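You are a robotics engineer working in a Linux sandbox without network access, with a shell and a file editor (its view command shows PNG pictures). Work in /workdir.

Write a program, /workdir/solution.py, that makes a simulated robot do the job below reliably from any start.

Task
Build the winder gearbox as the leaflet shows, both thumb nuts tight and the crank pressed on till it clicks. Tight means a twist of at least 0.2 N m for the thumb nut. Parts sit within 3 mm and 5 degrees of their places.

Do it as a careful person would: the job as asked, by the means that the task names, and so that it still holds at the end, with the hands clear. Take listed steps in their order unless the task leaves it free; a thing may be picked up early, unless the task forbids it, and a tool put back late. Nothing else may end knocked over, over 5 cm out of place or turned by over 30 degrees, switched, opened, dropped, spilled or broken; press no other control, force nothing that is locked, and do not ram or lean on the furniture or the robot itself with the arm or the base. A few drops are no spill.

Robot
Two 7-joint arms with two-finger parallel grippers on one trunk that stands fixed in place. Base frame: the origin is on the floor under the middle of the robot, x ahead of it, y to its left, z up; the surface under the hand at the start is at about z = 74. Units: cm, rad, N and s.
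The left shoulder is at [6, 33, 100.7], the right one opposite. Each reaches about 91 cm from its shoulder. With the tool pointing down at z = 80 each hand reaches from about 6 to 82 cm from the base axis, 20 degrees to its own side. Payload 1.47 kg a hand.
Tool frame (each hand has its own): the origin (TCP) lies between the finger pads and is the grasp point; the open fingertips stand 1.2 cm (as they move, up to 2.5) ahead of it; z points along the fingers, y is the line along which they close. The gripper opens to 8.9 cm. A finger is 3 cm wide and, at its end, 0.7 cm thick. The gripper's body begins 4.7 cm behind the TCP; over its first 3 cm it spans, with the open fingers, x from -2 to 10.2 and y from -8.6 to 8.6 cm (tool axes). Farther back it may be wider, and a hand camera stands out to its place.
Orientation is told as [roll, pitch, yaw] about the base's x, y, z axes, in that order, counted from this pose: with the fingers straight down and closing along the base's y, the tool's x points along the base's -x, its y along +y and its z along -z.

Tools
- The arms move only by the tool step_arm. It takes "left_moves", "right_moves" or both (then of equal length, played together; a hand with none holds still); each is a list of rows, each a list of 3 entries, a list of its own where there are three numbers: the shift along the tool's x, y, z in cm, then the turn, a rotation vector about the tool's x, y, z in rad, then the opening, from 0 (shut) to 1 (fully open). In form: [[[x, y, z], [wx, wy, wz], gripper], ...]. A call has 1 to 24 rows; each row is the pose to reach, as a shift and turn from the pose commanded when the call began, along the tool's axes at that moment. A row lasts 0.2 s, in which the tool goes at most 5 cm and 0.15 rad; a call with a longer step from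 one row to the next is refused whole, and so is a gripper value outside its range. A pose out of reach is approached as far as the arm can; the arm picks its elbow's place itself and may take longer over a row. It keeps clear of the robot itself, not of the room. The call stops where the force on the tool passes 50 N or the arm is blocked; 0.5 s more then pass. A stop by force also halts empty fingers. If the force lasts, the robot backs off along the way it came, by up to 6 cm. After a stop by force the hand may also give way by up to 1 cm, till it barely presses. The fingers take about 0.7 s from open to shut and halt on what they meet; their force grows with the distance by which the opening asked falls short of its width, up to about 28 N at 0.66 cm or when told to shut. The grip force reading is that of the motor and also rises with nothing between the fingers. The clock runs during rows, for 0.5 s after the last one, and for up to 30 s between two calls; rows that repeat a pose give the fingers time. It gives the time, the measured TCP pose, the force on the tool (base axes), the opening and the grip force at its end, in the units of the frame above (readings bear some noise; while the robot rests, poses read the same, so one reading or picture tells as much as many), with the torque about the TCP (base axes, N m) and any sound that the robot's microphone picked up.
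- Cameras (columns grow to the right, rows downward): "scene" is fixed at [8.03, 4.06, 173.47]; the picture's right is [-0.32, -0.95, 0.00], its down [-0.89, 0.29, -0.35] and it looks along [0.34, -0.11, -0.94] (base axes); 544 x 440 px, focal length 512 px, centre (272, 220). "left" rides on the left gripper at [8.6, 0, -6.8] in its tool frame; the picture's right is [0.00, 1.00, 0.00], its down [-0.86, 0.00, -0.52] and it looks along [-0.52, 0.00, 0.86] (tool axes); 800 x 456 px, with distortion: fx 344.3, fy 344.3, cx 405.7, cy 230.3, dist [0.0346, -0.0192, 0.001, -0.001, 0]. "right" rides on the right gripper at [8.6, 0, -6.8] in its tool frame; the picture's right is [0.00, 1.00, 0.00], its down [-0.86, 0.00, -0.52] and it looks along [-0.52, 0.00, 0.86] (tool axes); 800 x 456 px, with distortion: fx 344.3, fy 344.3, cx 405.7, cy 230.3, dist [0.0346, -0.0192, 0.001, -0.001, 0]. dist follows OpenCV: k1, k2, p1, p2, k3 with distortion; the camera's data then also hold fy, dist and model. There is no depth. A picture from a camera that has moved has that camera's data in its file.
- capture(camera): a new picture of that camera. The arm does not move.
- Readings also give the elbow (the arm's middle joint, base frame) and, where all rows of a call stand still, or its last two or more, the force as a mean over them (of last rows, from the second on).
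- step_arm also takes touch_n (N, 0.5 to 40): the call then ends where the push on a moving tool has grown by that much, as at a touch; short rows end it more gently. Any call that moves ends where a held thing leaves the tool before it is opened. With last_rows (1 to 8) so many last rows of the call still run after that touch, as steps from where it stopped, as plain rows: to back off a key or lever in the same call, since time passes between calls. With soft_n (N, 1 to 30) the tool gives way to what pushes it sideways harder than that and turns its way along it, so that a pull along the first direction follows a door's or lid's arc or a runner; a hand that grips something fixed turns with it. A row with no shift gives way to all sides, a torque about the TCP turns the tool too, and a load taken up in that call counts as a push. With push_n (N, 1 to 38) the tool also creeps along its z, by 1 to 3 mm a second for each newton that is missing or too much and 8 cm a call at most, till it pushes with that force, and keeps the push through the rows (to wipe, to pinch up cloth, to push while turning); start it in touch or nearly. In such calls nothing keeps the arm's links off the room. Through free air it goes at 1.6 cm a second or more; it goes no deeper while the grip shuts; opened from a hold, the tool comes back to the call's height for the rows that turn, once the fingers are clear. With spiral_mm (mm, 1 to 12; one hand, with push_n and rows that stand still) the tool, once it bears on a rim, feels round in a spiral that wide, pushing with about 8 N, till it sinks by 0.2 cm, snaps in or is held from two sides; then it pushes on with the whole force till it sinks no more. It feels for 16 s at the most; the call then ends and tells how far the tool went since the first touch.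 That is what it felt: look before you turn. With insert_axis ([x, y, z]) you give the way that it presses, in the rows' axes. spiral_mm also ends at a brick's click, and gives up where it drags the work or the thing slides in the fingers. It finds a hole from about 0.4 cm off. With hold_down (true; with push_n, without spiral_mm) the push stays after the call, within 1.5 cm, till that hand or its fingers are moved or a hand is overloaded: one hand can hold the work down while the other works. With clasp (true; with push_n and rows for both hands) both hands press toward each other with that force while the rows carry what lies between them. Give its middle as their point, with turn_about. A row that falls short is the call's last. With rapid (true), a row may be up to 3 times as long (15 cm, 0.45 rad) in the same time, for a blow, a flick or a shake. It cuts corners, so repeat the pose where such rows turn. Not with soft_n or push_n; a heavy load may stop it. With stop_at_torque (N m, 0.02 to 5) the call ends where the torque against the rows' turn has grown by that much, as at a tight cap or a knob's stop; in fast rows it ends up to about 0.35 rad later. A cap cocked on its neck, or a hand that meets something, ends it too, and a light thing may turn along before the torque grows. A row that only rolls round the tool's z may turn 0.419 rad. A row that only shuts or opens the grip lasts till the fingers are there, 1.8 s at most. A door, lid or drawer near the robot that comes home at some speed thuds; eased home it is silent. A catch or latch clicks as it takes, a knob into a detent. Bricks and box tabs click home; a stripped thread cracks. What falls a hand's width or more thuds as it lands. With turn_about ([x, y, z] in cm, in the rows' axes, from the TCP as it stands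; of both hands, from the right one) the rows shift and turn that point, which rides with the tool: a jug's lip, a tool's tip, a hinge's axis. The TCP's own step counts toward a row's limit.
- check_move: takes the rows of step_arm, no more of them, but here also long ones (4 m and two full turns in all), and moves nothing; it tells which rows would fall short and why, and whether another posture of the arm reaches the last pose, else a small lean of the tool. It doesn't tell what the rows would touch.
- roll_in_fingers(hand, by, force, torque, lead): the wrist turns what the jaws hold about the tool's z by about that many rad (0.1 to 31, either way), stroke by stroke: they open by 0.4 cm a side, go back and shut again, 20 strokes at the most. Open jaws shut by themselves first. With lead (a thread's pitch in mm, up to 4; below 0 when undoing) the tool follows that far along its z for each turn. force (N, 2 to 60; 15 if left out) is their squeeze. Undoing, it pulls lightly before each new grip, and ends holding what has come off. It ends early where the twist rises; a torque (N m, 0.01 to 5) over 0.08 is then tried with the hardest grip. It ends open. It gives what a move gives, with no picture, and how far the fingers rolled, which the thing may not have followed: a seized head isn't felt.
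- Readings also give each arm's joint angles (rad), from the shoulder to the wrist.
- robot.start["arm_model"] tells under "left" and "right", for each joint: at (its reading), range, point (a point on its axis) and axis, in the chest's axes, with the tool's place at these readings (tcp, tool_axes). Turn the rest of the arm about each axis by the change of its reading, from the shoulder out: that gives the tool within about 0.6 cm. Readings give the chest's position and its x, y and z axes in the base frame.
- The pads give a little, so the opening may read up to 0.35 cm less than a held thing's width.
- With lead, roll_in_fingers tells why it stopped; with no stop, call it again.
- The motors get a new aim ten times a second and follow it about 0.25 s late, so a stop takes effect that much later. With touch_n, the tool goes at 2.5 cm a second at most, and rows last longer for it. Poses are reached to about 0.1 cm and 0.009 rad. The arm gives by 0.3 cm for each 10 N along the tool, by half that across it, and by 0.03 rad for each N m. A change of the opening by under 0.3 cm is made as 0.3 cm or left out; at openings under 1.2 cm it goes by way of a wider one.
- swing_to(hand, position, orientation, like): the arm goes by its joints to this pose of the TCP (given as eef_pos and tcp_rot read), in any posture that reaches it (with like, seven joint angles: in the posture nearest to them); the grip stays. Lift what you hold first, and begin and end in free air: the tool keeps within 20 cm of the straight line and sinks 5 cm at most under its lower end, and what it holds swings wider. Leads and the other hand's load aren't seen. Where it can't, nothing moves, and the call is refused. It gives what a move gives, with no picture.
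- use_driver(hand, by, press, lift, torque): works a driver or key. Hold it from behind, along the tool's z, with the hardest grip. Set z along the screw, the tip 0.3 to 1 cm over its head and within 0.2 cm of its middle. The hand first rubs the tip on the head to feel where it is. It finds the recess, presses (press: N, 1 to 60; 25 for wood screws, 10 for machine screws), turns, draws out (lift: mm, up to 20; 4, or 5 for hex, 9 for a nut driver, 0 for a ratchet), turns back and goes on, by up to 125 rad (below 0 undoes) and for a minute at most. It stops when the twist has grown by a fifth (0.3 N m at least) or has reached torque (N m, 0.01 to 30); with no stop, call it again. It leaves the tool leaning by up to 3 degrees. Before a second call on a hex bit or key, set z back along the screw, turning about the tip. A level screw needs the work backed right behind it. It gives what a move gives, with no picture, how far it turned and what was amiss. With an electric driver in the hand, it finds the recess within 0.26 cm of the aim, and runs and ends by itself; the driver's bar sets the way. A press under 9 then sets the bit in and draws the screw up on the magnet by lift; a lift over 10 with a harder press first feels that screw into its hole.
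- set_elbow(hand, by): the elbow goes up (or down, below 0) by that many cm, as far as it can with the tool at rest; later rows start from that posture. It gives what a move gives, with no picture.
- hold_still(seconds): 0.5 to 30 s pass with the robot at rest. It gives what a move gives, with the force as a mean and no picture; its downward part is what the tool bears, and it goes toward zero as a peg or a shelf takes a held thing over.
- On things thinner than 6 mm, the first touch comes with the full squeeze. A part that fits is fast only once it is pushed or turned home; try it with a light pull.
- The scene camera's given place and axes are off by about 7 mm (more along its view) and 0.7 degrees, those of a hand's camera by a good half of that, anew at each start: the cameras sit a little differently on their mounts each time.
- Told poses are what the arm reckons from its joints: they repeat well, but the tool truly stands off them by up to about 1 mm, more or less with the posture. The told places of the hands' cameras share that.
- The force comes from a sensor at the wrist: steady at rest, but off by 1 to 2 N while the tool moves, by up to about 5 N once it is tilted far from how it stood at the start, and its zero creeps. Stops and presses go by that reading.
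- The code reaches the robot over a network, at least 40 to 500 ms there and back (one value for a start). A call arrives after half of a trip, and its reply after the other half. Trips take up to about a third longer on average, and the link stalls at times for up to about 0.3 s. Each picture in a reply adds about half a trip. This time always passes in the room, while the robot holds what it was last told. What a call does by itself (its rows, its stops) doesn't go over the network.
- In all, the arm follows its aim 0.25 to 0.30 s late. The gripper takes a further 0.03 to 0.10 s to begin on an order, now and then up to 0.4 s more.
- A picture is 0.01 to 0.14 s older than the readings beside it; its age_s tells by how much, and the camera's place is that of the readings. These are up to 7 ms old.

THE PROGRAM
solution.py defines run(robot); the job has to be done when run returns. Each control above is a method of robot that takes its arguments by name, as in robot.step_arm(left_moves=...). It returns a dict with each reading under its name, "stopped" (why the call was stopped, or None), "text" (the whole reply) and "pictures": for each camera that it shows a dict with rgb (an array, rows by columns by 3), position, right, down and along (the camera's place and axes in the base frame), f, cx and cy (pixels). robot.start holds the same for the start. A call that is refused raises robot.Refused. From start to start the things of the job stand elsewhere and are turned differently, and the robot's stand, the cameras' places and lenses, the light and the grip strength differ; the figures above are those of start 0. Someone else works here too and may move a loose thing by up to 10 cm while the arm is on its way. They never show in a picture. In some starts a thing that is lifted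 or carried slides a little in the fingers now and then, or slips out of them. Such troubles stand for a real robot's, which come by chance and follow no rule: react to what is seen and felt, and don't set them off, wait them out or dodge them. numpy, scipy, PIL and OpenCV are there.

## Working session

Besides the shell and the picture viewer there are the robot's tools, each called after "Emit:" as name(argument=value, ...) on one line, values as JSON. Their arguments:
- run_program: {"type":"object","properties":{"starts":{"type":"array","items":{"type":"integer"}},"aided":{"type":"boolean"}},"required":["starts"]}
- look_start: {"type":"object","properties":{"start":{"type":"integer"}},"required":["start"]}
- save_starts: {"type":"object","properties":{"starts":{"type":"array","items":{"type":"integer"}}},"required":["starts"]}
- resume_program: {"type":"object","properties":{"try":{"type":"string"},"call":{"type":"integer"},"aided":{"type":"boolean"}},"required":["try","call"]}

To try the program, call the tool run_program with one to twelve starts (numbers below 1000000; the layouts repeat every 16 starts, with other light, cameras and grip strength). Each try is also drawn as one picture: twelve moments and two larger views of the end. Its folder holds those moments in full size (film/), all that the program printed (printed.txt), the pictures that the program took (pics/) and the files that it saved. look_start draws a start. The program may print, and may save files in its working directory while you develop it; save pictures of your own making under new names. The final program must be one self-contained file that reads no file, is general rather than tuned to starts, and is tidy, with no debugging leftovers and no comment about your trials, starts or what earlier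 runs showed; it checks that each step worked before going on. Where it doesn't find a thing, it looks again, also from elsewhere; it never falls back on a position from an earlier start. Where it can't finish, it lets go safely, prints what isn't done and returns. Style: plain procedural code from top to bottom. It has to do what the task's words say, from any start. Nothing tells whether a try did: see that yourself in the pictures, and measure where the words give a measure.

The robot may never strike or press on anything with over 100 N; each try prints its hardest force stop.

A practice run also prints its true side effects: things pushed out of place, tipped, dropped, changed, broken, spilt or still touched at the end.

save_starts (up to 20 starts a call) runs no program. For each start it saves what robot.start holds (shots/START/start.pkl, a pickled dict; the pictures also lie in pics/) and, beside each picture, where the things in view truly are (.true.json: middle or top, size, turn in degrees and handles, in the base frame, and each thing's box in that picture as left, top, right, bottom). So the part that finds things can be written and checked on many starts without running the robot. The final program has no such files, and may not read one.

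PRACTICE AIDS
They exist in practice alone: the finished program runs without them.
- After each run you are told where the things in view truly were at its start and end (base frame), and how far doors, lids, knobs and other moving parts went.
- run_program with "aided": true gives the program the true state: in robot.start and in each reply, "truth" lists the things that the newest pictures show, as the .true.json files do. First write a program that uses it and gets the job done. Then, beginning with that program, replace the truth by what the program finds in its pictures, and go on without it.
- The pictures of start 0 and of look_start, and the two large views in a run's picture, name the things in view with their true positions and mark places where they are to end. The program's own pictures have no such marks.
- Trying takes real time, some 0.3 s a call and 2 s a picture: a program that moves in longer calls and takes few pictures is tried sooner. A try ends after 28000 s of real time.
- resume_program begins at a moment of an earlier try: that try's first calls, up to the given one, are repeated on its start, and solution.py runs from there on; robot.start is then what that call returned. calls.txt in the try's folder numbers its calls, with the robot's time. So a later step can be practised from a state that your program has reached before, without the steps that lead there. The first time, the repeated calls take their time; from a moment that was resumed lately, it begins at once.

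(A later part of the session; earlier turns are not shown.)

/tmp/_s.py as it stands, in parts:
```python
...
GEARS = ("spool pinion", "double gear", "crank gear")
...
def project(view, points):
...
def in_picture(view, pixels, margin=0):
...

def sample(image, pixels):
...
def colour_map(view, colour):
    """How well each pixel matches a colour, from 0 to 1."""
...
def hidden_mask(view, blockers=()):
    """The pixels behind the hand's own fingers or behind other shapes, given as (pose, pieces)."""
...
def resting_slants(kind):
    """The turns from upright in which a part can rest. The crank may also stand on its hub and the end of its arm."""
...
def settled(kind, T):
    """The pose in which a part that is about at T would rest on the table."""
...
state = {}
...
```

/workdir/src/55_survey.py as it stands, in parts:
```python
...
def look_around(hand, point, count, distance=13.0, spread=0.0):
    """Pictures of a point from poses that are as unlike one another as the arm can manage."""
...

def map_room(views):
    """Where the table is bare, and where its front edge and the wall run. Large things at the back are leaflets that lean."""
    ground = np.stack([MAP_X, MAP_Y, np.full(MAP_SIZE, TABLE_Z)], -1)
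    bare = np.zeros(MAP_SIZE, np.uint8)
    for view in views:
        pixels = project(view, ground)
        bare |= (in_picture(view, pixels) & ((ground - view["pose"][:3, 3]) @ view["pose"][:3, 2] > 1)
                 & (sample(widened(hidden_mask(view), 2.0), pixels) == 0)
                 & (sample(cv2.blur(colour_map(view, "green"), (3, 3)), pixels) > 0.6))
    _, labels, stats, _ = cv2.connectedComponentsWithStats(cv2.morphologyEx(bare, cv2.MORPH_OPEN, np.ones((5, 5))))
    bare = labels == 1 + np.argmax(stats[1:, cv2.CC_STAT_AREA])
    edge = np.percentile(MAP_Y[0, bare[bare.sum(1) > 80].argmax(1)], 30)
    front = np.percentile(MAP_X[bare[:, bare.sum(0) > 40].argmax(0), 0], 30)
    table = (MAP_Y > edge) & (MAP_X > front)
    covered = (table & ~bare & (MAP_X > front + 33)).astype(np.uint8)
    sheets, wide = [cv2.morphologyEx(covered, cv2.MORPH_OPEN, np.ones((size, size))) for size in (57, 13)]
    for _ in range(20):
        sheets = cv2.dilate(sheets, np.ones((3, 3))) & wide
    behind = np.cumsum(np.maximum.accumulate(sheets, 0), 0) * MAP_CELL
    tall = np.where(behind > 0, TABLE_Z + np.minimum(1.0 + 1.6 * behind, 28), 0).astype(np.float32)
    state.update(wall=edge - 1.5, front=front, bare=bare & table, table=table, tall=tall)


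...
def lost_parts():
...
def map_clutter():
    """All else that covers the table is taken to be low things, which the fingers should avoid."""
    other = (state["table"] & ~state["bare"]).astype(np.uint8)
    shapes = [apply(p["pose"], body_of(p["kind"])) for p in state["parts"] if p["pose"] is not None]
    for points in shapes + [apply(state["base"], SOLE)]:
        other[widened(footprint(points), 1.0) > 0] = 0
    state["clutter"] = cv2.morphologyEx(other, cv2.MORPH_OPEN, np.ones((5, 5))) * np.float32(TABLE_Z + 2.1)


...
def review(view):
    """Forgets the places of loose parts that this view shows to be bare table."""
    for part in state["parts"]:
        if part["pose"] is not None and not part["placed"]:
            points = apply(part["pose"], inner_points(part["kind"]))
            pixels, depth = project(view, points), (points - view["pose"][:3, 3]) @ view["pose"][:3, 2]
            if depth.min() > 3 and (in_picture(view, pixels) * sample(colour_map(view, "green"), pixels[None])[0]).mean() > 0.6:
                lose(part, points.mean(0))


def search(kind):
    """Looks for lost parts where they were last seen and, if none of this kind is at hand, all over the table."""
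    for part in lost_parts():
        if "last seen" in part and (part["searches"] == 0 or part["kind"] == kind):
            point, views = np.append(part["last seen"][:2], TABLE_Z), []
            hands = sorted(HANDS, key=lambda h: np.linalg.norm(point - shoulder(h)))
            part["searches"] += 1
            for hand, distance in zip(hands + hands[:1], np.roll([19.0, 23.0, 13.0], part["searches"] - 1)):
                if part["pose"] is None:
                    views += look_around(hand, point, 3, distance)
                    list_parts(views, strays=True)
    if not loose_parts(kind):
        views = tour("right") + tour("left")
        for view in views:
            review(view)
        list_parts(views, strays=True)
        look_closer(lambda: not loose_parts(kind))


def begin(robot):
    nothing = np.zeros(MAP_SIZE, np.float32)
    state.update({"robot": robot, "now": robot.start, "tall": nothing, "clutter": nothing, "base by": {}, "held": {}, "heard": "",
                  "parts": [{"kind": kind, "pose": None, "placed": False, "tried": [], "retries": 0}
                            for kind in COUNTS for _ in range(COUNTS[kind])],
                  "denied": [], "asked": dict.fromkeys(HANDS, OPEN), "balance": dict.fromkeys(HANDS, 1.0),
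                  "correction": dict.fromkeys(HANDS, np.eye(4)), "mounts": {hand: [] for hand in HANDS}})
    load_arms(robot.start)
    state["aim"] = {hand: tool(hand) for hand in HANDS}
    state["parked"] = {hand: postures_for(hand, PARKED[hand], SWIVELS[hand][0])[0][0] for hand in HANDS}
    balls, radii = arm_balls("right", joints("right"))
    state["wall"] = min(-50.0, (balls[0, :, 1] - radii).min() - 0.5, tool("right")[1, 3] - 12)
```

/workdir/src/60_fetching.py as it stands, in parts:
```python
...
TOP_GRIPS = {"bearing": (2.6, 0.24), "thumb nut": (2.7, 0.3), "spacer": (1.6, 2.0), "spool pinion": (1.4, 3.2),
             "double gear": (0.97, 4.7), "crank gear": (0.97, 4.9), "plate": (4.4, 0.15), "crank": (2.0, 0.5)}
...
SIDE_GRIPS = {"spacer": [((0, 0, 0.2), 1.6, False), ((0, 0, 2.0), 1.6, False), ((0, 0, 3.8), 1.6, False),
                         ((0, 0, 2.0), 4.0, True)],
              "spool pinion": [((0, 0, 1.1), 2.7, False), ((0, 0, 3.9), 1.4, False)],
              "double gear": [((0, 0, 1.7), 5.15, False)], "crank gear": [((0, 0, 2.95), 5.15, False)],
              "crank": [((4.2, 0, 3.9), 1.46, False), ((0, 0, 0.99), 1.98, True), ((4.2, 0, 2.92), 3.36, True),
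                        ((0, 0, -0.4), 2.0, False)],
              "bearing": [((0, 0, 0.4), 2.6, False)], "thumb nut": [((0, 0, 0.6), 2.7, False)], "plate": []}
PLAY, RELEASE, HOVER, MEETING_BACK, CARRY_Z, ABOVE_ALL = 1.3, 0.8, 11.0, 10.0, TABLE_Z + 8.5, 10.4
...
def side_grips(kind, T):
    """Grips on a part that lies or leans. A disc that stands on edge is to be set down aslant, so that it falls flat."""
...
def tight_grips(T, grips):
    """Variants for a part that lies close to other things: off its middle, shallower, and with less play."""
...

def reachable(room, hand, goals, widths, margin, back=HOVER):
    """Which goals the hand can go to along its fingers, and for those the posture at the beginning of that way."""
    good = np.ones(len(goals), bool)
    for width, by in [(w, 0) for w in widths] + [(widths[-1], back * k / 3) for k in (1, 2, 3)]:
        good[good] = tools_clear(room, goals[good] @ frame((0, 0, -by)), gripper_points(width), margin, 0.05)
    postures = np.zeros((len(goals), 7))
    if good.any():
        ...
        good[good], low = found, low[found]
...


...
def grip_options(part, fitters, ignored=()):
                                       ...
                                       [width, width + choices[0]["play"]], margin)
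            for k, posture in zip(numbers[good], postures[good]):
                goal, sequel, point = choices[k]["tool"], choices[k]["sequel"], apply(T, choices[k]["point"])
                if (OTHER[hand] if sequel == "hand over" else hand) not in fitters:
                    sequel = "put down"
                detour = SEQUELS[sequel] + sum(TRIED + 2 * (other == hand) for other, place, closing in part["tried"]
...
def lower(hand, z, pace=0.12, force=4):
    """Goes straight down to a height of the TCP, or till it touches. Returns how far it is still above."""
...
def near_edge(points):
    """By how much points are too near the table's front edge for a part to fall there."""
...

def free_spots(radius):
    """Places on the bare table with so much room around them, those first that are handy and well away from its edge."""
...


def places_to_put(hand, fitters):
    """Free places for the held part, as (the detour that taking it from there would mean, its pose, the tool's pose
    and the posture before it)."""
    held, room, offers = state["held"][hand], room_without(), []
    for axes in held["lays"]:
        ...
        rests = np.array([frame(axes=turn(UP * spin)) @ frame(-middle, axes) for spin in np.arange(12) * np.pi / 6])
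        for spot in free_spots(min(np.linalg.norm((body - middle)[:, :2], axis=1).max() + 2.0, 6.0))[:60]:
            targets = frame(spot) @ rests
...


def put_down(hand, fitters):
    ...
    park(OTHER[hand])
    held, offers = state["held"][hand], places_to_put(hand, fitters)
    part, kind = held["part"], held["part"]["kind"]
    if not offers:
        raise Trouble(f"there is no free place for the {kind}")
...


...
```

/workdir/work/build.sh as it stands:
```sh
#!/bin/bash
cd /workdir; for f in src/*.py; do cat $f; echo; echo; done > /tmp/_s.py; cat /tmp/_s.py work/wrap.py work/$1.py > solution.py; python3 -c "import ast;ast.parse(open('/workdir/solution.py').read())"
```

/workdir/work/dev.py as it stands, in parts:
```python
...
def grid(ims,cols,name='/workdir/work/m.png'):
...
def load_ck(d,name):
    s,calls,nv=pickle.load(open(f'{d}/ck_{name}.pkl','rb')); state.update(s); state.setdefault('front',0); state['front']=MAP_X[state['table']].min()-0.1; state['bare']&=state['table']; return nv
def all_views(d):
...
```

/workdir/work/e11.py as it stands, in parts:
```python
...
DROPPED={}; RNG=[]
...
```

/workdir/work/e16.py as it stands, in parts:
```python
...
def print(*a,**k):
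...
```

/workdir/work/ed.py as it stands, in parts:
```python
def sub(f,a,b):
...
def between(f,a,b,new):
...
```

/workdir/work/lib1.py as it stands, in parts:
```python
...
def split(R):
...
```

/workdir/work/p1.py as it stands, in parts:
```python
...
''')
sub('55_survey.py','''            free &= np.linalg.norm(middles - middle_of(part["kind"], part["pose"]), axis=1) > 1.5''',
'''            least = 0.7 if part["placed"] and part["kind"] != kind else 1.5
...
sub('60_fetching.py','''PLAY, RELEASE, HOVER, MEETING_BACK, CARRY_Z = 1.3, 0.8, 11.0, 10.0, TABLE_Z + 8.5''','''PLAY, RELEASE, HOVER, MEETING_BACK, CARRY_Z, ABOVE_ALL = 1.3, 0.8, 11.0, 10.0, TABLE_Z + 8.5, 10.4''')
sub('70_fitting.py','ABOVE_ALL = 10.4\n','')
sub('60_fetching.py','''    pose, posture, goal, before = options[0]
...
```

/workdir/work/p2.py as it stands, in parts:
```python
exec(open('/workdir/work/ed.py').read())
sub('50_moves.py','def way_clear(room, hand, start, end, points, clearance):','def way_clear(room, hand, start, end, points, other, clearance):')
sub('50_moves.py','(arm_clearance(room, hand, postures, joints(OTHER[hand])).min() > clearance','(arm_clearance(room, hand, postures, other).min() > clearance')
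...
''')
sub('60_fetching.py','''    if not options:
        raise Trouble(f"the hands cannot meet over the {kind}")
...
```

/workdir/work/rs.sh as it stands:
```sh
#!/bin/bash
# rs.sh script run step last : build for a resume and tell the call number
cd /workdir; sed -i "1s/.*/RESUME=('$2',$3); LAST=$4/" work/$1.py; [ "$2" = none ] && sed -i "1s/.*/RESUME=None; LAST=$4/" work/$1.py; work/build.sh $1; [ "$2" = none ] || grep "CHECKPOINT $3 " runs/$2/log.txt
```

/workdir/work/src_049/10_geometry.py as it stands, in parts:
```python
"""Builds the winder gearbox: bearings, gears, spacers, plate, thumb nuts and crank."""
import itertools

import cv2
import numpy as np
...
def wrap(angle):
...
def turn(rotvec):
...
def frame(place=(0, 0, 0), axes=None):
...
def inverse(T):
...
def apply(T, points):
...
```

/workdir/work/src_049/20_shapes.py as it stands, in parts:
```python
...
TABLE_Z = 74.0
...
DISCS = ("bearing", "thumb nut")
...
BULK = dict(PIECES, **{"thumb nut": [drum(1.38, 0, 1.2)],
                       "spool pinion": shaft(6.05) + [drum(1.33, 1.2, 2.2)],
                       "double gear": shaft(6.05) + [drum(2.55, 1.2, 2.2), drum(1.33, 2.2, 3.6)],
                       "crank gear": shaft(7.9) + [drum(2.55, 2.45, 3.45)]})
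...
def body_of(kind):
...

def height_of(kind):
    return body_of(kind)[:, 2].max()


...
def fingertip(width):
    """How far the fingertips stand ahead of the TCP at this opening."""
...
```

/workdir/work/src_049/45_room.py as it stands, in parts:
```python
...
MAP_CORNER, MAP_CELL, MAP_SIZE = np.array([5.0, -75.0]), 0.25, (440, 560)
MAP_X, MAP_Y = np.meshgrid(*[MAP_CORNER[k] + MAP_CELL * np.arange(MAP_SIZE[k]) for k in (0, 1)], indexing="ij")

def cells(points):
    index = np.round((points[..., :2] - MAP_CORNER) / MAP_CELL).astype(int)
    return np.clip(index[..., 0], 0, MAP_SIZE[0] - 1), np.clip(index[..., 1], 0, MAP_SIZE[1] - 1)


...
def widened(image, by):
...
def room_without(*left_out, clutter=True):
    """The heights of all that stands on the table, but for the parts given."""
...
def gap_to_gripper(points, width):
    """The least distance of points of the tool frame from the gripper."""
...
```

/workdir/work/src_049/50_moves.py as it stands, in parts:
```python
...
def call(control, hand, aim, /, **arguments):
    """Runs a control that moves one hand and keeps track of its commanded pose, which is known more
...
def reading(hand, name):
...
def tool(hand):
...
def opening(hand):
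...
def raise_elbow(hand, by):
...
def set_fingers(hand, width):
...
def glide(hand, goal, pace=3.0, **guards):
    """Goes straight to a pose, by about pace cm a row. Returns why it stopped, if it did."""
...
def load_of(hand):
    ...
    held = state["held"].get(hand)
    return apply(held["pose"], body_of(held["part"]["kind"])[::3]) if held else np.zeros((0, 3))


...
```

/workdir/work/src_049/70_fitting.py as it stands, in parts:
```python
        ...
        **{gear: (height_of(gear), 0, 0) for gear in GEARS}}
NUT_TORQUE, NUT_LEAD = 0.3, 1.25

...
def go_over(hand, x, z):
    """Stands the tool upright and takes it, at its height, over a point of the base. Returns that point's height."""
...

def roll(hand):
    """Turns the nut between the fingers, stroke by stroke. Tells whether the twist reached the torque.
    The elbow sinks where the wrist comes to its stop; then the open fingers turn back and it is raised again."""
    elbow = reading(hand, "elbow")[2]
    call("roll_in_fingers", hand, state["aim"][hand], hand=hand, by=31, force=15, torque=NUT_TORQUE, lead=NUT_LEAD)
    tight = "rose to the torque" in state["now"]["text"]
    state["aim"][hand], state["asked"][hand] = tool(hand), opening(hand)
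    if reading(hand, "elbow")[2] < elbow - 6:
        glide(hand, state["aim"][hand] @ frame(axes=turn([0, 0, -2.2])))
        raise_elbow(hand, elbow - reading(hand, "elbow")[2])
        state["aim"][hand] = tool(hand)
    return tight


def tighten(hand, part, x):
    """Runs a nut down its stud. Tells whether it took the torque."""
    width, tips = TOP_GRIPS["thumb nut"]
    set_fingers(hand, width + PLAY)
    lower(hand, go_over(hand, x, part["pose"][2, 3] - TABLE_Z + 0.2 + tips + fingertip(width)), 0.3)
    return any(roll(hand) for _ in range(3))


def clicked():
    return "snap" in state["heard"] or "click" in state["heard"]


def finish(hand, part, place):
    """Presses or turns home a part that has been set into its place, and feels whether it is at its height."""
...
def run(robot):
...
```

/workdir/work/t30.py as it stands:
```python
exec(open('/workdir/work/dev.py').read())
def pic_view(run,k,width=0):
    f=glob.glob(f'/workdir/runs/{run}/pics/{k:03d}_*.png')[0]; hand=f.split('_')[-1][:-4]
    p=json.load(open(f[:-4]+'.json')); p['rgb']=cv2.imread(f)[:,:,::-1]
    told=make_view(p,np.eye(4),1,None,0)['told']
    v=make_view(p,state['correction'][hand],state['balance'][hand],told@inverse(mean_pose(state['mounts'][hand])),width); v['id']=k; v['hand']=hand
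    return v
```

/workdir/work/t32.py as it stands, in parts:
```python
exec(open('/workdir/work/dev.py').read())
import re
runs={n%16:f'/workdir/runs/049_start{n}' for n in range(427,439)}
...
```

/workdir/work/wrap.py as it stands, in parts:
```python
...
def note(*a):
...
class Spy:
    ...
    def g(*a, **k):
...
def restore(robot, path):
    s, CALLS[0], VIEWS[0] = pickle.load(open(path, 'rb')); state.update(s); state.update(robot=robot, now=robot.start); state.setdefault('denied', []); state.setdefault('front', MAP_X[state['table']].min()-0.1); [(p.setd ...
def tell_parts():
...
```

View /workdir/work/m.png

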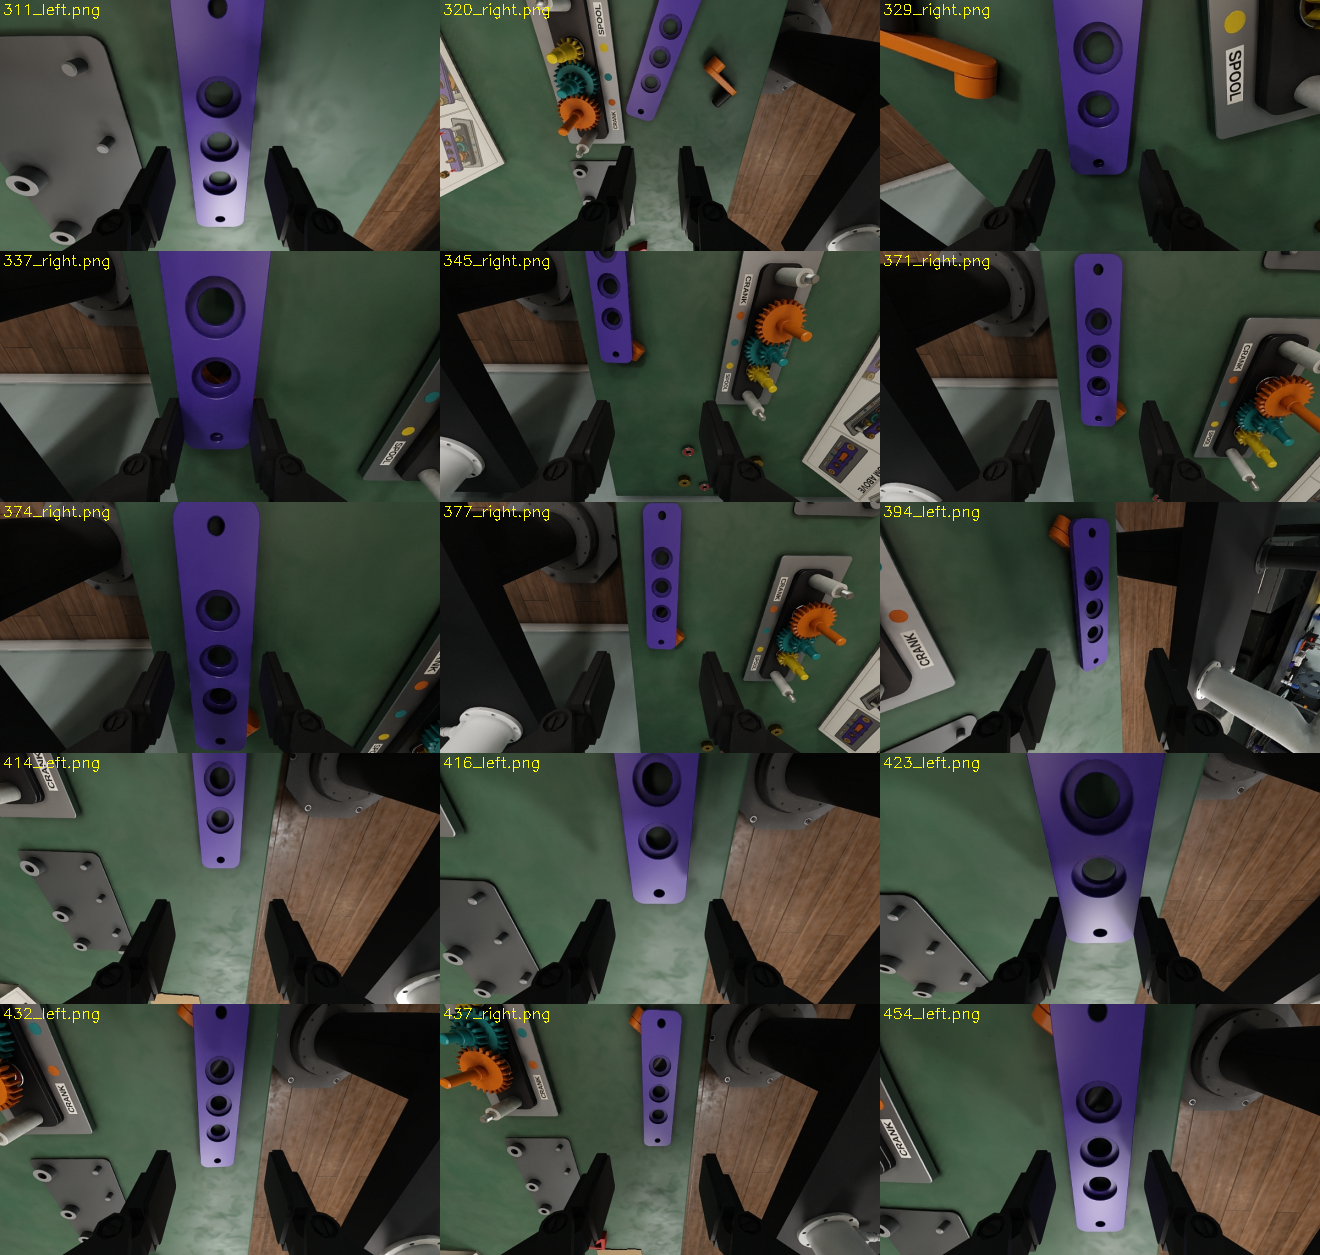

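```bash
cd /workdir; python - <<'EOF'
exec(open('work/ed.py').read())
sub('20_shapes.py','''def height_of(kind):''','''def filling_of(kind):
    """Points throughout a part."""
    return np.vstack([np.linspace(piece[::3], piece.mean(0), 5, endpoint=False).reshape(-1, 3) for piece in BULK[kind]])


def height_of(kind):''')
sub('50_moves.py','''body_of(held["part"]["kind"])[::3]) if held''','''filling_of(held["part"]["kind"])) if held''')
sub('45_room.py','''

def cells(points):''','''GROUND = np.stack([MAP_X, MAP_Y, np.full(MAP_SIZE, TABLE_Z)], -1)
CLUTTER_TOP = np.float32(TABLE_Z + 2.1)


def cells(points):''')
between('55_survey.py','def map_room(views):','    _, labels, stats, _ =','''def table_in_view(view):
    """The cells of the map that a view looks toward, and those of them that it shows to be bare table."""
    pixels = project(view, GROUND)
    seen = (in_picture(view, pixels) & ((GROUND - view["pose"][:3, 3]) @ view["pose"][:3, 2] > 1)
            & (sample(widened(hidden_mask(view), 2.0), pixels) == 0))
    return seen, seen & (sample(cv2.blur(colour_map(view, "green"), (3, 3)), pixels) > 0.6)


def map_room(views):
    """Where the table is bare, and where its front edge and the wall run. Large things at the back are leaflets that lean."""
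    bare = np.any([table_in_view(view)[1] for view in views], 0).astype(np.uint8)
''')
sub('55_survey.py','''np.ones((5, 5))) * np.float32(TABLE_Z + 2.1)''','''np.ones((5, 5))) * CLUTTER_TOP''')
sub('55_survey.py','''    """Forgets the places of loose parts that this view shows to be bare table."""
''','''    """Notes where this view shows the table below it to be covered, and forgets loose parts whose places it shows bare."""
    seen, bare = table_in_view(view)
    seen &= np.linalg.norm(GROUND - view["pose"][:3, 3], axis=2) < 1.5 * (view["pose"][2, 3] - TABLE_Z)
    covered = cv2.morphologyEx((seen & ~bare).astype(np.uint8), cv2.MORPH_OPEN, np.ones((3, 3))) * CLUTTER_TOP
    state["covered"] = np.where(seen, covered, state["covered"])
''')
sub('55_survey.py','''                    views += look_around(hand, point, 3, distance)
''','''                    for view in look_around(hand, point, 3, distance):
                        review(view)
                        views.append(view)
''')
sub('55_survey.py','''    state.update({"robot": robot, "now": robot.start, "tall": nothing, "clutter": nothing, "base by": {}, "held": {}, "heard": "",
''','''    state.update({"robot": robot, "now": robot.start, "tall": nothing, "clutter": nothing, "covered": nothing,
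                  "base by": {}, "held": {}, "heard": "",
''')
F='60_fetching.py'
between(F,'def free_spots(radius):','def places_to_put','''def free_spots(room, radius):
    """Places on the bare table with so much space around them, those first that are handy and well away from its edge."""
    free = (state["bare"] & (room[0] == 0)).astype(np.uint8)
    space = cv2.distanceTransform(free, cv2.DIST_L2, 5)[::12, ::12] * MAP_CELL
    spots, spare = GROUND[::12, ::12][space > radius], space[space > radius] - radius
    return spots[np.argsort(np.linalg.norm(spots - [50, 0, TABLE_Z], axis=1) + 4 * near_edge(spots) - 3 * np.minimum(spare, 3))]


''')
sub(F,'def places_to_put(hand, fitters):','def places_to_put(room, hand, fitters):')
sub(F,'''    held, room, offers = state["held"][hand], room_without(), []''','''    held, offers = state["held"][hand], []''')
sub(F,'free_spots(min(np.linalg','free_spots(room, min(np.linalg')
sub(F,'''    held, offers = state["held"][hand], places_to_put(hand, fitters)
    part, kind = held["part"], held["part"]["kind"]
''','''    held, room = state["held"][hand], room_without()
    part, kind = held["part"], held["part"]["kind"]
    offers = places_to_put({0: np.maximum(room[0], state["covered"])}, hand, fitters) or places_to_put(room, hand, fitters)
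''')
sub(F,'''((0, 0, -0.4), 2.0, False)]''','''((0, 0, 0.3), 2.0, False)]''')
sub(F,'''def reachable(room, hand, goals, widths''','''def fouls_part(kind, T, grip):
    """Whether the fingers would meet the part anywhere but where they are to hold it."""
    points = apply(inverse(grip["tool"]) @ T, filling_of(kind))
    return min(gap_to_gripper(points, grip["width"] + more) for more in (0.4, grip["play"])) < 0.15


def reachable(room, hand, goals, widths''')
sub(F,'''            for k, posture in zip(numbers[good], postures[good]):
''','''            for k, posture in zip(numbers[good], postures[good]):
                if choices[k]["sideways"] and fouls_part(kind, T, choices[k]):
                    continue
''')
F='70_fitting.py'
between(F,'def roll(hand):','def clicked():','''def roll(hand):
    """Turns the nut between the fingers, stroke by stroke. Returns the twist at which that ended, if one ended it.
    The elbow sinks where the wrist comes to its stop; then the open fingers turn back and it is raised again."""
    elbow = reading(hand, "elbow")[2]
    call("roll_in_fingers", hand, state["aim"][hand], hand=hand, by=31, force=15, torque=NUT_TORQUE, lead=NUT_LEAD)
    slipped = re.search(r"slip, at about (\\d+\\.\\d+) N m", state["now"]["text"])
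    twist = NUT_TORQUE if "rose to the torque" in state["now"]["text"] else float(slipped[1]) if slipped else 0.0
    state["aim"][hand], state["asked"][hand] = tool(hand), opening(hand)
    if reading(hand, "elbow")[2] < elbow - 6:
        glide(hand, state["aim"][hand] @ frame(axes=turn([0, 0, -2.2])))
        raise_elbow(hand, elbow - reading(hand, "elbow")[2])
        state["aim"][hand] = tool(hand)
    return twist


def tighten(hand, part, x):
    """Runs a nut down its stud. Tells whether it took enough twist."""
    width, tips = TOP_GRIPS["thumb nut"]
    set_fingers(hand, width + PLAY)
    lower(hand, go_over(hand, x, part["pose"][2, 3] - TABLE_Z + 0.2 + tips + fingertip(width)), 0.3)
    twists = [roll(hand)]
    while max(twists) < NUT_TORQUE and len(twists) < 4:
        twists.append(roll(hand))
    return max(twists) >= LEAST_TORQUE


''')
sub(F,'NUT_TORQUE, NUT_LEAD = 0.3, 1.25','NUT_TORQUE, LEAST_TORQUE, NUT_LEAD = 0.3, 0.25, 1.25')
sub('10_geometry.py','import itertools\n','import itertools\nimport re\n')
s=open('work/dev.py').read()
s=s.replace("state.setdefault('front',0);","state['covered']=s.get('covered',np.zeros(MAP_SIZE,np.float32));")
open('work/dev.py','w').write(s)
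s=open('work/wrap.py').read()
s=s.replace("state.setdefault('denied', []);","state.setdefault('denied', []); state.setdefault('covered', np.zeros(MAP_SIZE, np.float32));")
open('work/wrap.py','w').write(s)
EOF
sed -n 1,12p src/45_room.py
cat > /tmp/q.py <<'EOF'
exec(open('/workdir/work/t30.py').read())
for kind in SIDE_GRIPS:
    for sl in resting_slants(kind)+[turn([np.pi/2,0,0])]*(kind in DISCS):
        if sl[2,2]>0.95: continue
        T=settled(kind,frame((50,0,74),sl)); G=side_grips(kind,T)
        t=time.process_time(); f=[fouls_part(kind,T,g) for g in G]; TG=tight_grips(T,G); f2=[fouls_part(kind,T,g) for g in TG]
        from collections import Counter
        print(kind,round(sl[2,2],2),len(G),sum(f),dict(Counter((g['point'],g['sequel']) for g,x in zip(G,f) if not x)),'|',len(TG),sum(f2),dict(Counter((g['point']) for g,x in zip(TG,f2) if not x)),round(time.process_time()-t,2))
exec(open('/workdir/work/t32.py').read().split("if __name__")[0])
load_ck(runs[15],'8'); print([ (p['kind'],p['pose'][:3,3].round()) for p in state['parts'] if p['kind']=='crank'])
ims=[]
for k,w in ((311,5.7),(320,8.9),(322,8.9),(324,8.9),(327,5.7),(329,5.7)):
    t=time.process_time(); review(pic_view('050_start447',k,w)); print(k,round(time.process_time()-t,2),[p['kind'] for p in lost_parts()])
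    im=np.zeros(MAP_SIZE+(3,),np.uint8); im[state['table']]=60; im[state['bare']]=(40,110,40); im[state['covered']>0]=(0,0,255); ims.append(im[::-1,::-1][150:,80:480])
grid(ims,3)
EOF
python /tmp/q.py
```

```text
# ---------------------------------------------------------------------------------------------
# The room as a map of heights, and what of the robot would touch it
# ---------------------------------------------------------------------------------------------

MAP_CORNER, MAP_CELL, MAP_SIZE = np.array([5.0, -75.0]), 0.25, (440, 560)
MAP_X, MAP_Y = np.meshgrid(*[MAP_CORNER[k] + MAP_CELL * np.arange(MAP_SIZE[k]) for k in (0, 1)], indexing="ij")
GROUND = np.stack([MAP_X, MAP_Y, np.full(MAP_SIZE, TABLE_Z)], -1)
CLUTTER_TOP = np.float32(TABLE_Z + 2.1)


def cells(points):
    index = np.round((points[..., :2] - MAP_CORNER) / MAP_CELL).astype(int)
spacer 0.0 72 0 {((0, 0, 0.2), 'hand over'): 4, ((0, 0, 0.2), 'put down'): 8, ((0, 0, 2.0), 'put down'): 48, ((0, 0, 3.8), 'put down'): 12} | 308 0 {(0, 0, 0.2): 38, (0, 0, 2.0): 232, (0, 0, 3.8): 38} 0.1
spool pinion -0.22 64 24 {((0, 0, 1.1), 'hand over'): 16, ((0, 0, 1.1), 'put down'): 20, ((0, 0, 3.9), 'put down'): 4} | 292 70 {(0, 0, 1.1): 198, (0, 0, 3.9): 24} 0.26
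double gear 0.86 36 0 {((0, 0, 1.7), 'put down'): 36} | 206 0 {(0, 0, 1.7): 206} 0.21
double gear -0.47 36 0 {((0, 0, 1.7), 'hand over'): 20, ((0, 0, 1.7), 'put down'): 16} | 206 0 {(0, 0, 1.7): 206} 0.21
crank gear 0.64 36 0 {((0, 0, 2.95), 'put down'): 36} | 206 0 {(0, 0, 2.95): 206} 0.18
crank gear -0.44 36 0 {((0, 0, 2.95), 'hand over'): 20, ((0, 0, 2.95), 'put down'): 16} | 206 0 {(0, 0, 2.95): 206} 0.22
crank 0.0 128 30 {((4.2, 0, 3.9), 'hand over'): 8, ((4.2, 0, 3.9), 'put down'): 18, ((0, 0, 0.99), 'put down'): 36, ((4.2, 0, 2.92), 'put down'): 36} | 624 118 {(4.2, 0, 3.9): 70, (0, 0, 0.99): 210, (4.2, 0, 2.92): 210, (0, 0, 0.3): 16} 1.27
crank 0.0 128 30 {((4.2, 0, 3.9), 'hand over'): 8, ((4.2, 0, 3.9), 'put down'): 18, ((0, 0, 0.99), 'put down'): 36, ((4.2, 0, 2.92), 'put down'): 36} | 624 118 {(4.2, 0, 3.9): 70, (0, 0, 0.99): 210, (4.2, 0, 2.92): 210, (0, 0, 0.3): 16} 1.21
bearing 0.0 36 0 {((0, 0, 0.4), 'put down'): 36} | 182 0 {(0, 0, 0.4): 182} 0.06
thumb nut 0.0 36 0 {((0, 0, 0.6), 'put down'): 36} | 190 0 {(0, 0, 0.6): 190} 0.06
[('crank', array([48., -7., 75.]))]
311 0.07 []
320 0.06 ['plate', 'crank']
322 0.07 ['plate', 'crank']
324 0.08 ['plate', 'crank']
327 0.08 ['plate', 'crank']
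329 0.07 ['plate', 'crank']
```

View /workdir/work/m.png

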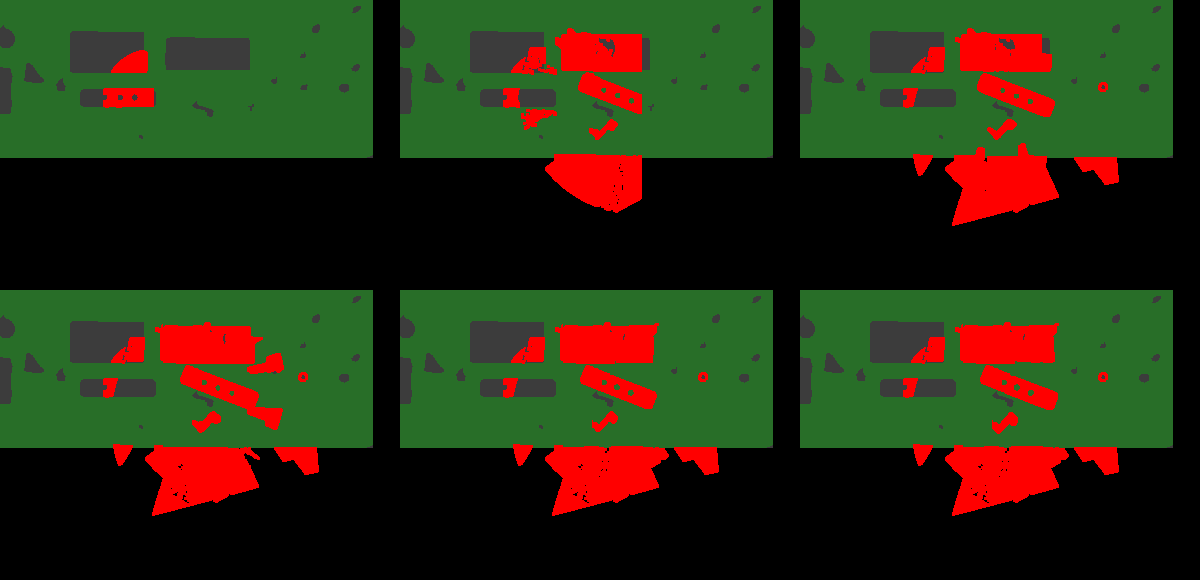

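```bash
cd /workdir; cp work/e11.py work/e17.py; cat >> work/e17.py <<'EOF'
# development only: leaning gears are first taken by the rim
RIMMED=set(); _go=grip_options; _pu=pick_up
def grip_options(part,fitters,ignored=()):
    global top_grips
    if part['kind'] in GEARS and part['kind'] not in RIMMED and 0.45<part['pose'][2,2]<0.95:
        keep=top_grips; top_grips=lambda *a: []
        try: o=_go(part,fitters,ignored)
        finally: top_grips=keep
        if o: return o
    return _go(part,fitters,ignored)
def pick_up(part,grip):
    if grip['sideways'] and part['pose'][2,2]>0.45: RIMMED.add(part['kind']); note('RIM GRIP')
    return _pu(part,grip)
_pd=plan_drop
def plan_drop():
    k=_pd()
    if k<3: DROPPED[k]=None
    return k
P_DROP=0.95
EOF
work/rs.sh e17 none 0 6
```

```text
(no output)
```

Emit:
run_program(starts=[453,469,455,460])

```text
start 453: the program ran to its end; ended at 515 s after 278 calls; force stops 0; side effects: none; picture: runs/052_start453/film.png
truly, at the start (base frame, cm): crank gear middle [34.6, 20.5, 77.9], turned -80.0 degrees; double gear middle [58.7, 6.6, 76.8], turned -150.0 degrees; spool pinion middle [35.9, 12.4, 77.0], turned 145.0 degrees; ball bearing middle [62.1, -25.2, 74.4], turned 37.0 degrees; ball bearing middle [51.8, -37.5, 74.4], turned 50.0 degrees; ball bearing middle [49.7, -24.2, 74.4], turned 71.0 degrees; ball bearing middle [41.3, -24.4, 74.4], turned 99.0 degrees; ball bearing middle [37.0, -16.6, 74.4], turned -90.0 degrees; ball bearing middle [44.8, -33.3, 74.4], turned -71.0 degrees; bearing plate middle [32.3, -4.2, 74.4], turned -119.0 degrees; spacer tube middle [55.0, 35.9, 76.0], turned -6.0 degrees; spacer tube middle [56.8, 31.6, 76.0], turned 164.0 degrees; thumb nut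 middle [62.2, -18.1, 74.6], turned -109.0 degrees; thumb nut middle [41.2, -39.6, 74.6], turned -153.0 degrees; crank middle [49.3, 11.5, 75.2], turned 17.0 degrees; gear holder middle [51.9, 16.9, 74.7], turned -75.0 degrees
truly, at the end (base frame, cm): crank gear middle [48.6, -3.3, 79.2], turned 156.0 degrees; double gear middle [48.4, -7.0, 78.3], turned -142.0 degrees; spool pinion middle [48.5, -10.6, 78.3], turned 165.0 degrees; ball bearing middle [62.1, -25.2, 74.4], turned 37.0 degrees; ball bearing middle [51.8, -37.5, 74.4], turned 50.0 degrees; ball bearing middle [48.6, -3.3, 75.9], turned -104.0 degrees; ball bearing middle [48.5, -10.6, 75.9], turned -32.0 degrees; ball bearing middle [44.8, -33.3, 74.4], turned -71.0 degrees; bearing plate middle [32.3, -4.2, 74.4], turned -119.0 degrees; spacer tube middle [55.0, 35.9, 76.0], turned -6.0 degrees; spacer tube middle [56.8, 31.6, 76.0], turned 164.0 degrees; thumb nut middle [62.2, -18.1, 74.6], turned -109.0 degrees; thumb nut middle [41.2, -39.6, 74.6], turned -153.0 degrees; crank middle [49.3, 11.5, 75.2], turned 17.0 degrees; brown mailer right inner wall middle [39.5, 44.8, 74.1], turned to 0.0 degrees (shut 90.0, open 0.0); red bracket middle [44.0, 36.2, 75.0], turned -98.0 degrees
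truly, parts that move: brown mailer right inner wall turns from 90 (shut) to 0 (open) degrees: 0 at the start, 0 to 0 on the way, 0 at the end
The gearbox is built: both thumb nuts are tight and the crank has clicked.

start 469: the program ran to its end; ended at 685 s after 354 calls; force stops 0; side effects: none; picture: runs/052_start469/film.png
truly, at the start (base frame, cm): crank gear middle [34.6, 20.6, 77.9], turned -79.0 degrees; double gear middle [58.7, 6.6, 76.8], turned -150.0 degrees; spool pinion middle [35.9, 12.4, 77.0], turned 145.0 degrees; ball bearing middle [62.1, -25.2, 74.4], turned 37.0 degrees; ball bearing middle [51.8, -37.5, 74.4], turned 50.0 degrees; ball bearing middle [49.7, -24.2, 74.4], turned 71.0 degrees; ball bearing middle [41.3, -24.4, 74.4], turned 99.0 degrees; ball bearing middle [37.0, -16.6, 74.4], turned -90.0 degrees; ball bearing middle [44.8, -33.3, 74.4], turned -71.0 degrees; bearing plate middle [32.3, -4.2, 74.4], turned -119.0 degrees; spacer tube middle [55.0, 35.9, 76.0], turned -6.0 degrees; spacer tube middle [56.8, 31.6, 76.0], turned 164.0 degrees; thumb nut middle [62.2, -18.1, 74.6], turned -109.0 degrees; thumb nut middle [41.2, -39.6, 74.6], turned -153.0 degrees; crank middle [49.3, 11.5, 75.2], turned 17.0 degrees; gear holder middle [51.9, 16.9, 74.7], turned -75.0 degrees
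truly, at the end (base frame, cm): crank gear middle [48.6, -3.4, 79.2], turned -99.0 degrees; double gear middle [48.4, -7.0, 78.3], turned 40.0 degrees; spool pinion middle [48.5, -10.7, 78.3], turned -136.0 degrees; ball bearing middle [62.1, -25.2, 74.4], turned 37.0 degrees; ball bearing middle [51.8, -37.5, 74.4], turned 50.0 degrees; ball bearing middle [48.6, -3.4, 75.9], turned -166.0 degrees; ball bearing middle [48.5, -10.7, 75.9], turned -178.0 degrees; ball bearing middle [44.8, -33.3, 74.4], turned -71.0 degrees; bearing plate middle [32.3, -4.2, 74.4], turned -119.0 degrees; spacer tube middle [55.0, 35.9, 76.0], turned -6.0 degrees; spacer tube middle [56.8, 31.6, 76.0], turned 164.0 degrees; thumb nut middle [62.2, -18.1, 74.6], turned -109.0 degrees; thumb nut middle [41.2, -39.6, 74.6], turned -153.0 degrees; crank middle [49.4, 11.5, 75.2], turned 19.0 degrees; brown mailer right inner wall middle [39.5, 44.8, 74.1], turned to 0.0 degrees (shut 90.0, open 0.0); red bracket middle [44.0, 36.2, 75.0], turned -98.0 degrees
truly, parts that move: brown mailer right inner wall turns from 90 (shut) to 0 (open) degrees: 0 at the start, 0 to 0 on the way, 0 at the end
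The gearbox is built: both thumb nuts are tight and the crank has clicked.

start 455: the program ran to its end; ended at 698 s after 361 calls; force stops 0; side effects: none; picture: runs/052_start455/film.png
truly, at the start (base frame, cm): crank gear middle [76.3, 16.9, 78.2], turned 136.0 degrees; double gear middle [53.7, -8.3, 77.0], turned -172.0 degrees; spool pinion middle [78.8, -5.6, 77.0], turned 74.0 degrees; ball bearing middle [63.9, -29.2, 74.4], turned 156.0 degrees; ball bearing middle [89.2, -37.8, 74.4], turned -65.0 degrees; ball bearing middle [60.4, -3.9, 74.4], turned -88.0 degrees; ball bearing middle [70.6, -28.9, 74.4], turned -172.0 degrees; ball bearing middle [65.7, -46.1, 74.4], turned -73.0 degrees; ball bearing middle [79.4, -11.4, 74.4], turned 44.0 degrees; bearing plate middle [56.4, 18.3, 74.4], turned -129.0 degrees; spacer tube middle [57.0, -27.7, 76.0], turned 21.0 degrees; spacer tube middle [68.8, 13.1, 76.3], turned 155.0 degrees; thumb nut middle [72.1, -47.2, 74.6], turned 169.0 degrees; thumb nut middle [72.1, -34.1, 74.6], turned 95.0 degrees; crank middle [53.4, 4.2, 74.9], turned 63.0 degrees; gearbox base middle [68.5, -12.0, 77.8], turned -90.0 degrees
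truly, at the end (base frame, cm): crank gear middle [68.5, -8.3, 79.2], turned -87.0 degrees; double gear middle [68.4, -12.0, 78.3], turned 169.0 degrees; spool pinion middle [68.5, -15.6, 78.3], turned 25.0 degrees; ball bearing middle [68.5, -8.3, 75.9], turned -27.0 degrees; ball bearing middle [89.2, -37.8, 74.4], turned -65.0 degrees; ball bearing middle [68.5, -15.6, 75.9], turned 16.0 degrees; ball bearing middle [68.5, -12.0, 75.9], turned -165.0 degrees; ball bearing middle [65.7, -46.1, 74.4], turned -73.0 degrees; ball bearing middle [79.4, -11.4, 74.4], turned 44.0 degrees; bearing plate middle [56.4, 18.3, 74.4], turned -129.0 degrees; spacer tube middle [57.0, -27.7, 76.0], turned 21.0 degrees; spacer tube middle [68.8, 13.1, 76.3], turned 155.0 degrees; thumb nut middle [72.1, -47.2, 74.6], turned 169.0 degrees; thumb nut middle [72.1, -34.1, 74.6], turned 95.0 degrees; crank middle [53.4, 4.2, 74.9], turned 63.0 degrees; brown mailer right front ear middle [50.6, 46.8, 74.1], turned to -0.0 degrees (shut 90.0, open 0.0)
truly, parts that move: brown mailer right front ear turns from 90 (shut) to 0 (open) degrees: -0 at the start, -0 to -0 on the way, -0 at the end
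The gearbox is built: both thumb nuts are tight and the crank has clicked.

start 460: the program ran to its end; ended at 417 s after 246 calls; force stops 0; side effects: none; picture: runs/052_start460/film.png
truly, at the start (base frame, cm): crank gear middle [66.9, 24.3, 78.2], turned -58.0 degrees; double gear middle [72.5, 12.1, 77.0], turned -38.0 degrees; spool pinion middle [73.5, -5.5, 77.0], turned 124.0 degrees; ball bearing middle [54.7, -6.2, 74.4], turned 158.0 degrees; ball bearing middle [66.0, -28.8, 74.4], turned 16.0 degrees; ball bearing middle [53.0, -35.2, 74.4], turned -122.0 degrees; ball bearing middle [74.6, 2.6, 74.4], turned -164.0 degrees; ball bearing middle [73.9, -30.5, 74.4], turned -63.0 degrees; ball bearing middle [74.6, -16.9, 74.4], turned 90.0 degrees; bearing plate middle [53.7, 19.9, 74.4], turned 93.0 degrees; spacer tube middle [59.8, 24.3, 76.3], turned -107.0 degrees; spacer tube middle [73.2, 23.6, 76.0], turned 117.0 degrees; thumb nut middle [43.5, -22.8, 74.6], turned -153.0 degrees; thumb nut middle [55.7, -23.5, 74.6], turned -145.0 degrees; crank middle [45.4, 13.6, 74.9], turned 24.0 degrees; gearbox base middle [63.5, -7.0, 77.8], turned -90.0 degrees
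truly, at the end (base frame, cm): crank gear middle [63.6, -3.4, 79.2], turned 141.0 degrees; double gear middle [63.5, -7.0, 78.3], turned -169.0 degrees; spool pinion middle [63.5, -10.7, 78.3], turned 162.0 degrees; ball bearing middle [63.5, -10.7, 75.9], turned 101.0 degrees; ball bearing middle [63.5, -3.4, 75.9], turned -166.0 degrees; ball bearing middle [53.0, -35.2, 74.4], turned -122.0 degrees; ball bearing middle [74.6, 2.6, 74.4], turned -164.0 degrees; ball bearing middle [73.9, -30.5, 74.4], turned -63.0 degrees; bearing plate middle [53.7, 19.9, 74.4], turned 93.0 degrees; spacer tube middle [59.8, 24.3, 76.3], turned -107.0 degrees; spacer tube middle [73.2, 23.6, 76.0], turned 117.0 degrees; thumb nut middle [43.5, -22.8, 74.6], turned -153.0 degrees; thumb nut middle [55.7, -23.5, 74.6], turned -145.0 degrees; crank middle [45.4, 13.6, 74.9], turned 24.0 degrees; red bracket middle [59.0, 36.2, 75.0], turned -98.0 degrees
truly, parts that move: brown mailer right front ear turns from 90 (shut) to 0 (open) degrees: -0 at the start, -0 to -0 on the way, -0 at the end; brown mailer right inner wall turns from 90 (shut) to 0 (open) degrees: 0 at the start, 0 to 0 on the way, 0 at the end; brown mailer right outer wall turns from 90 (shut) to 0 (open) degrees: 0 at the start, 0 to 0 on the way, 0 at the end
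The gearbox is built: both thumb nuts are tight and the crank has clicked.
```

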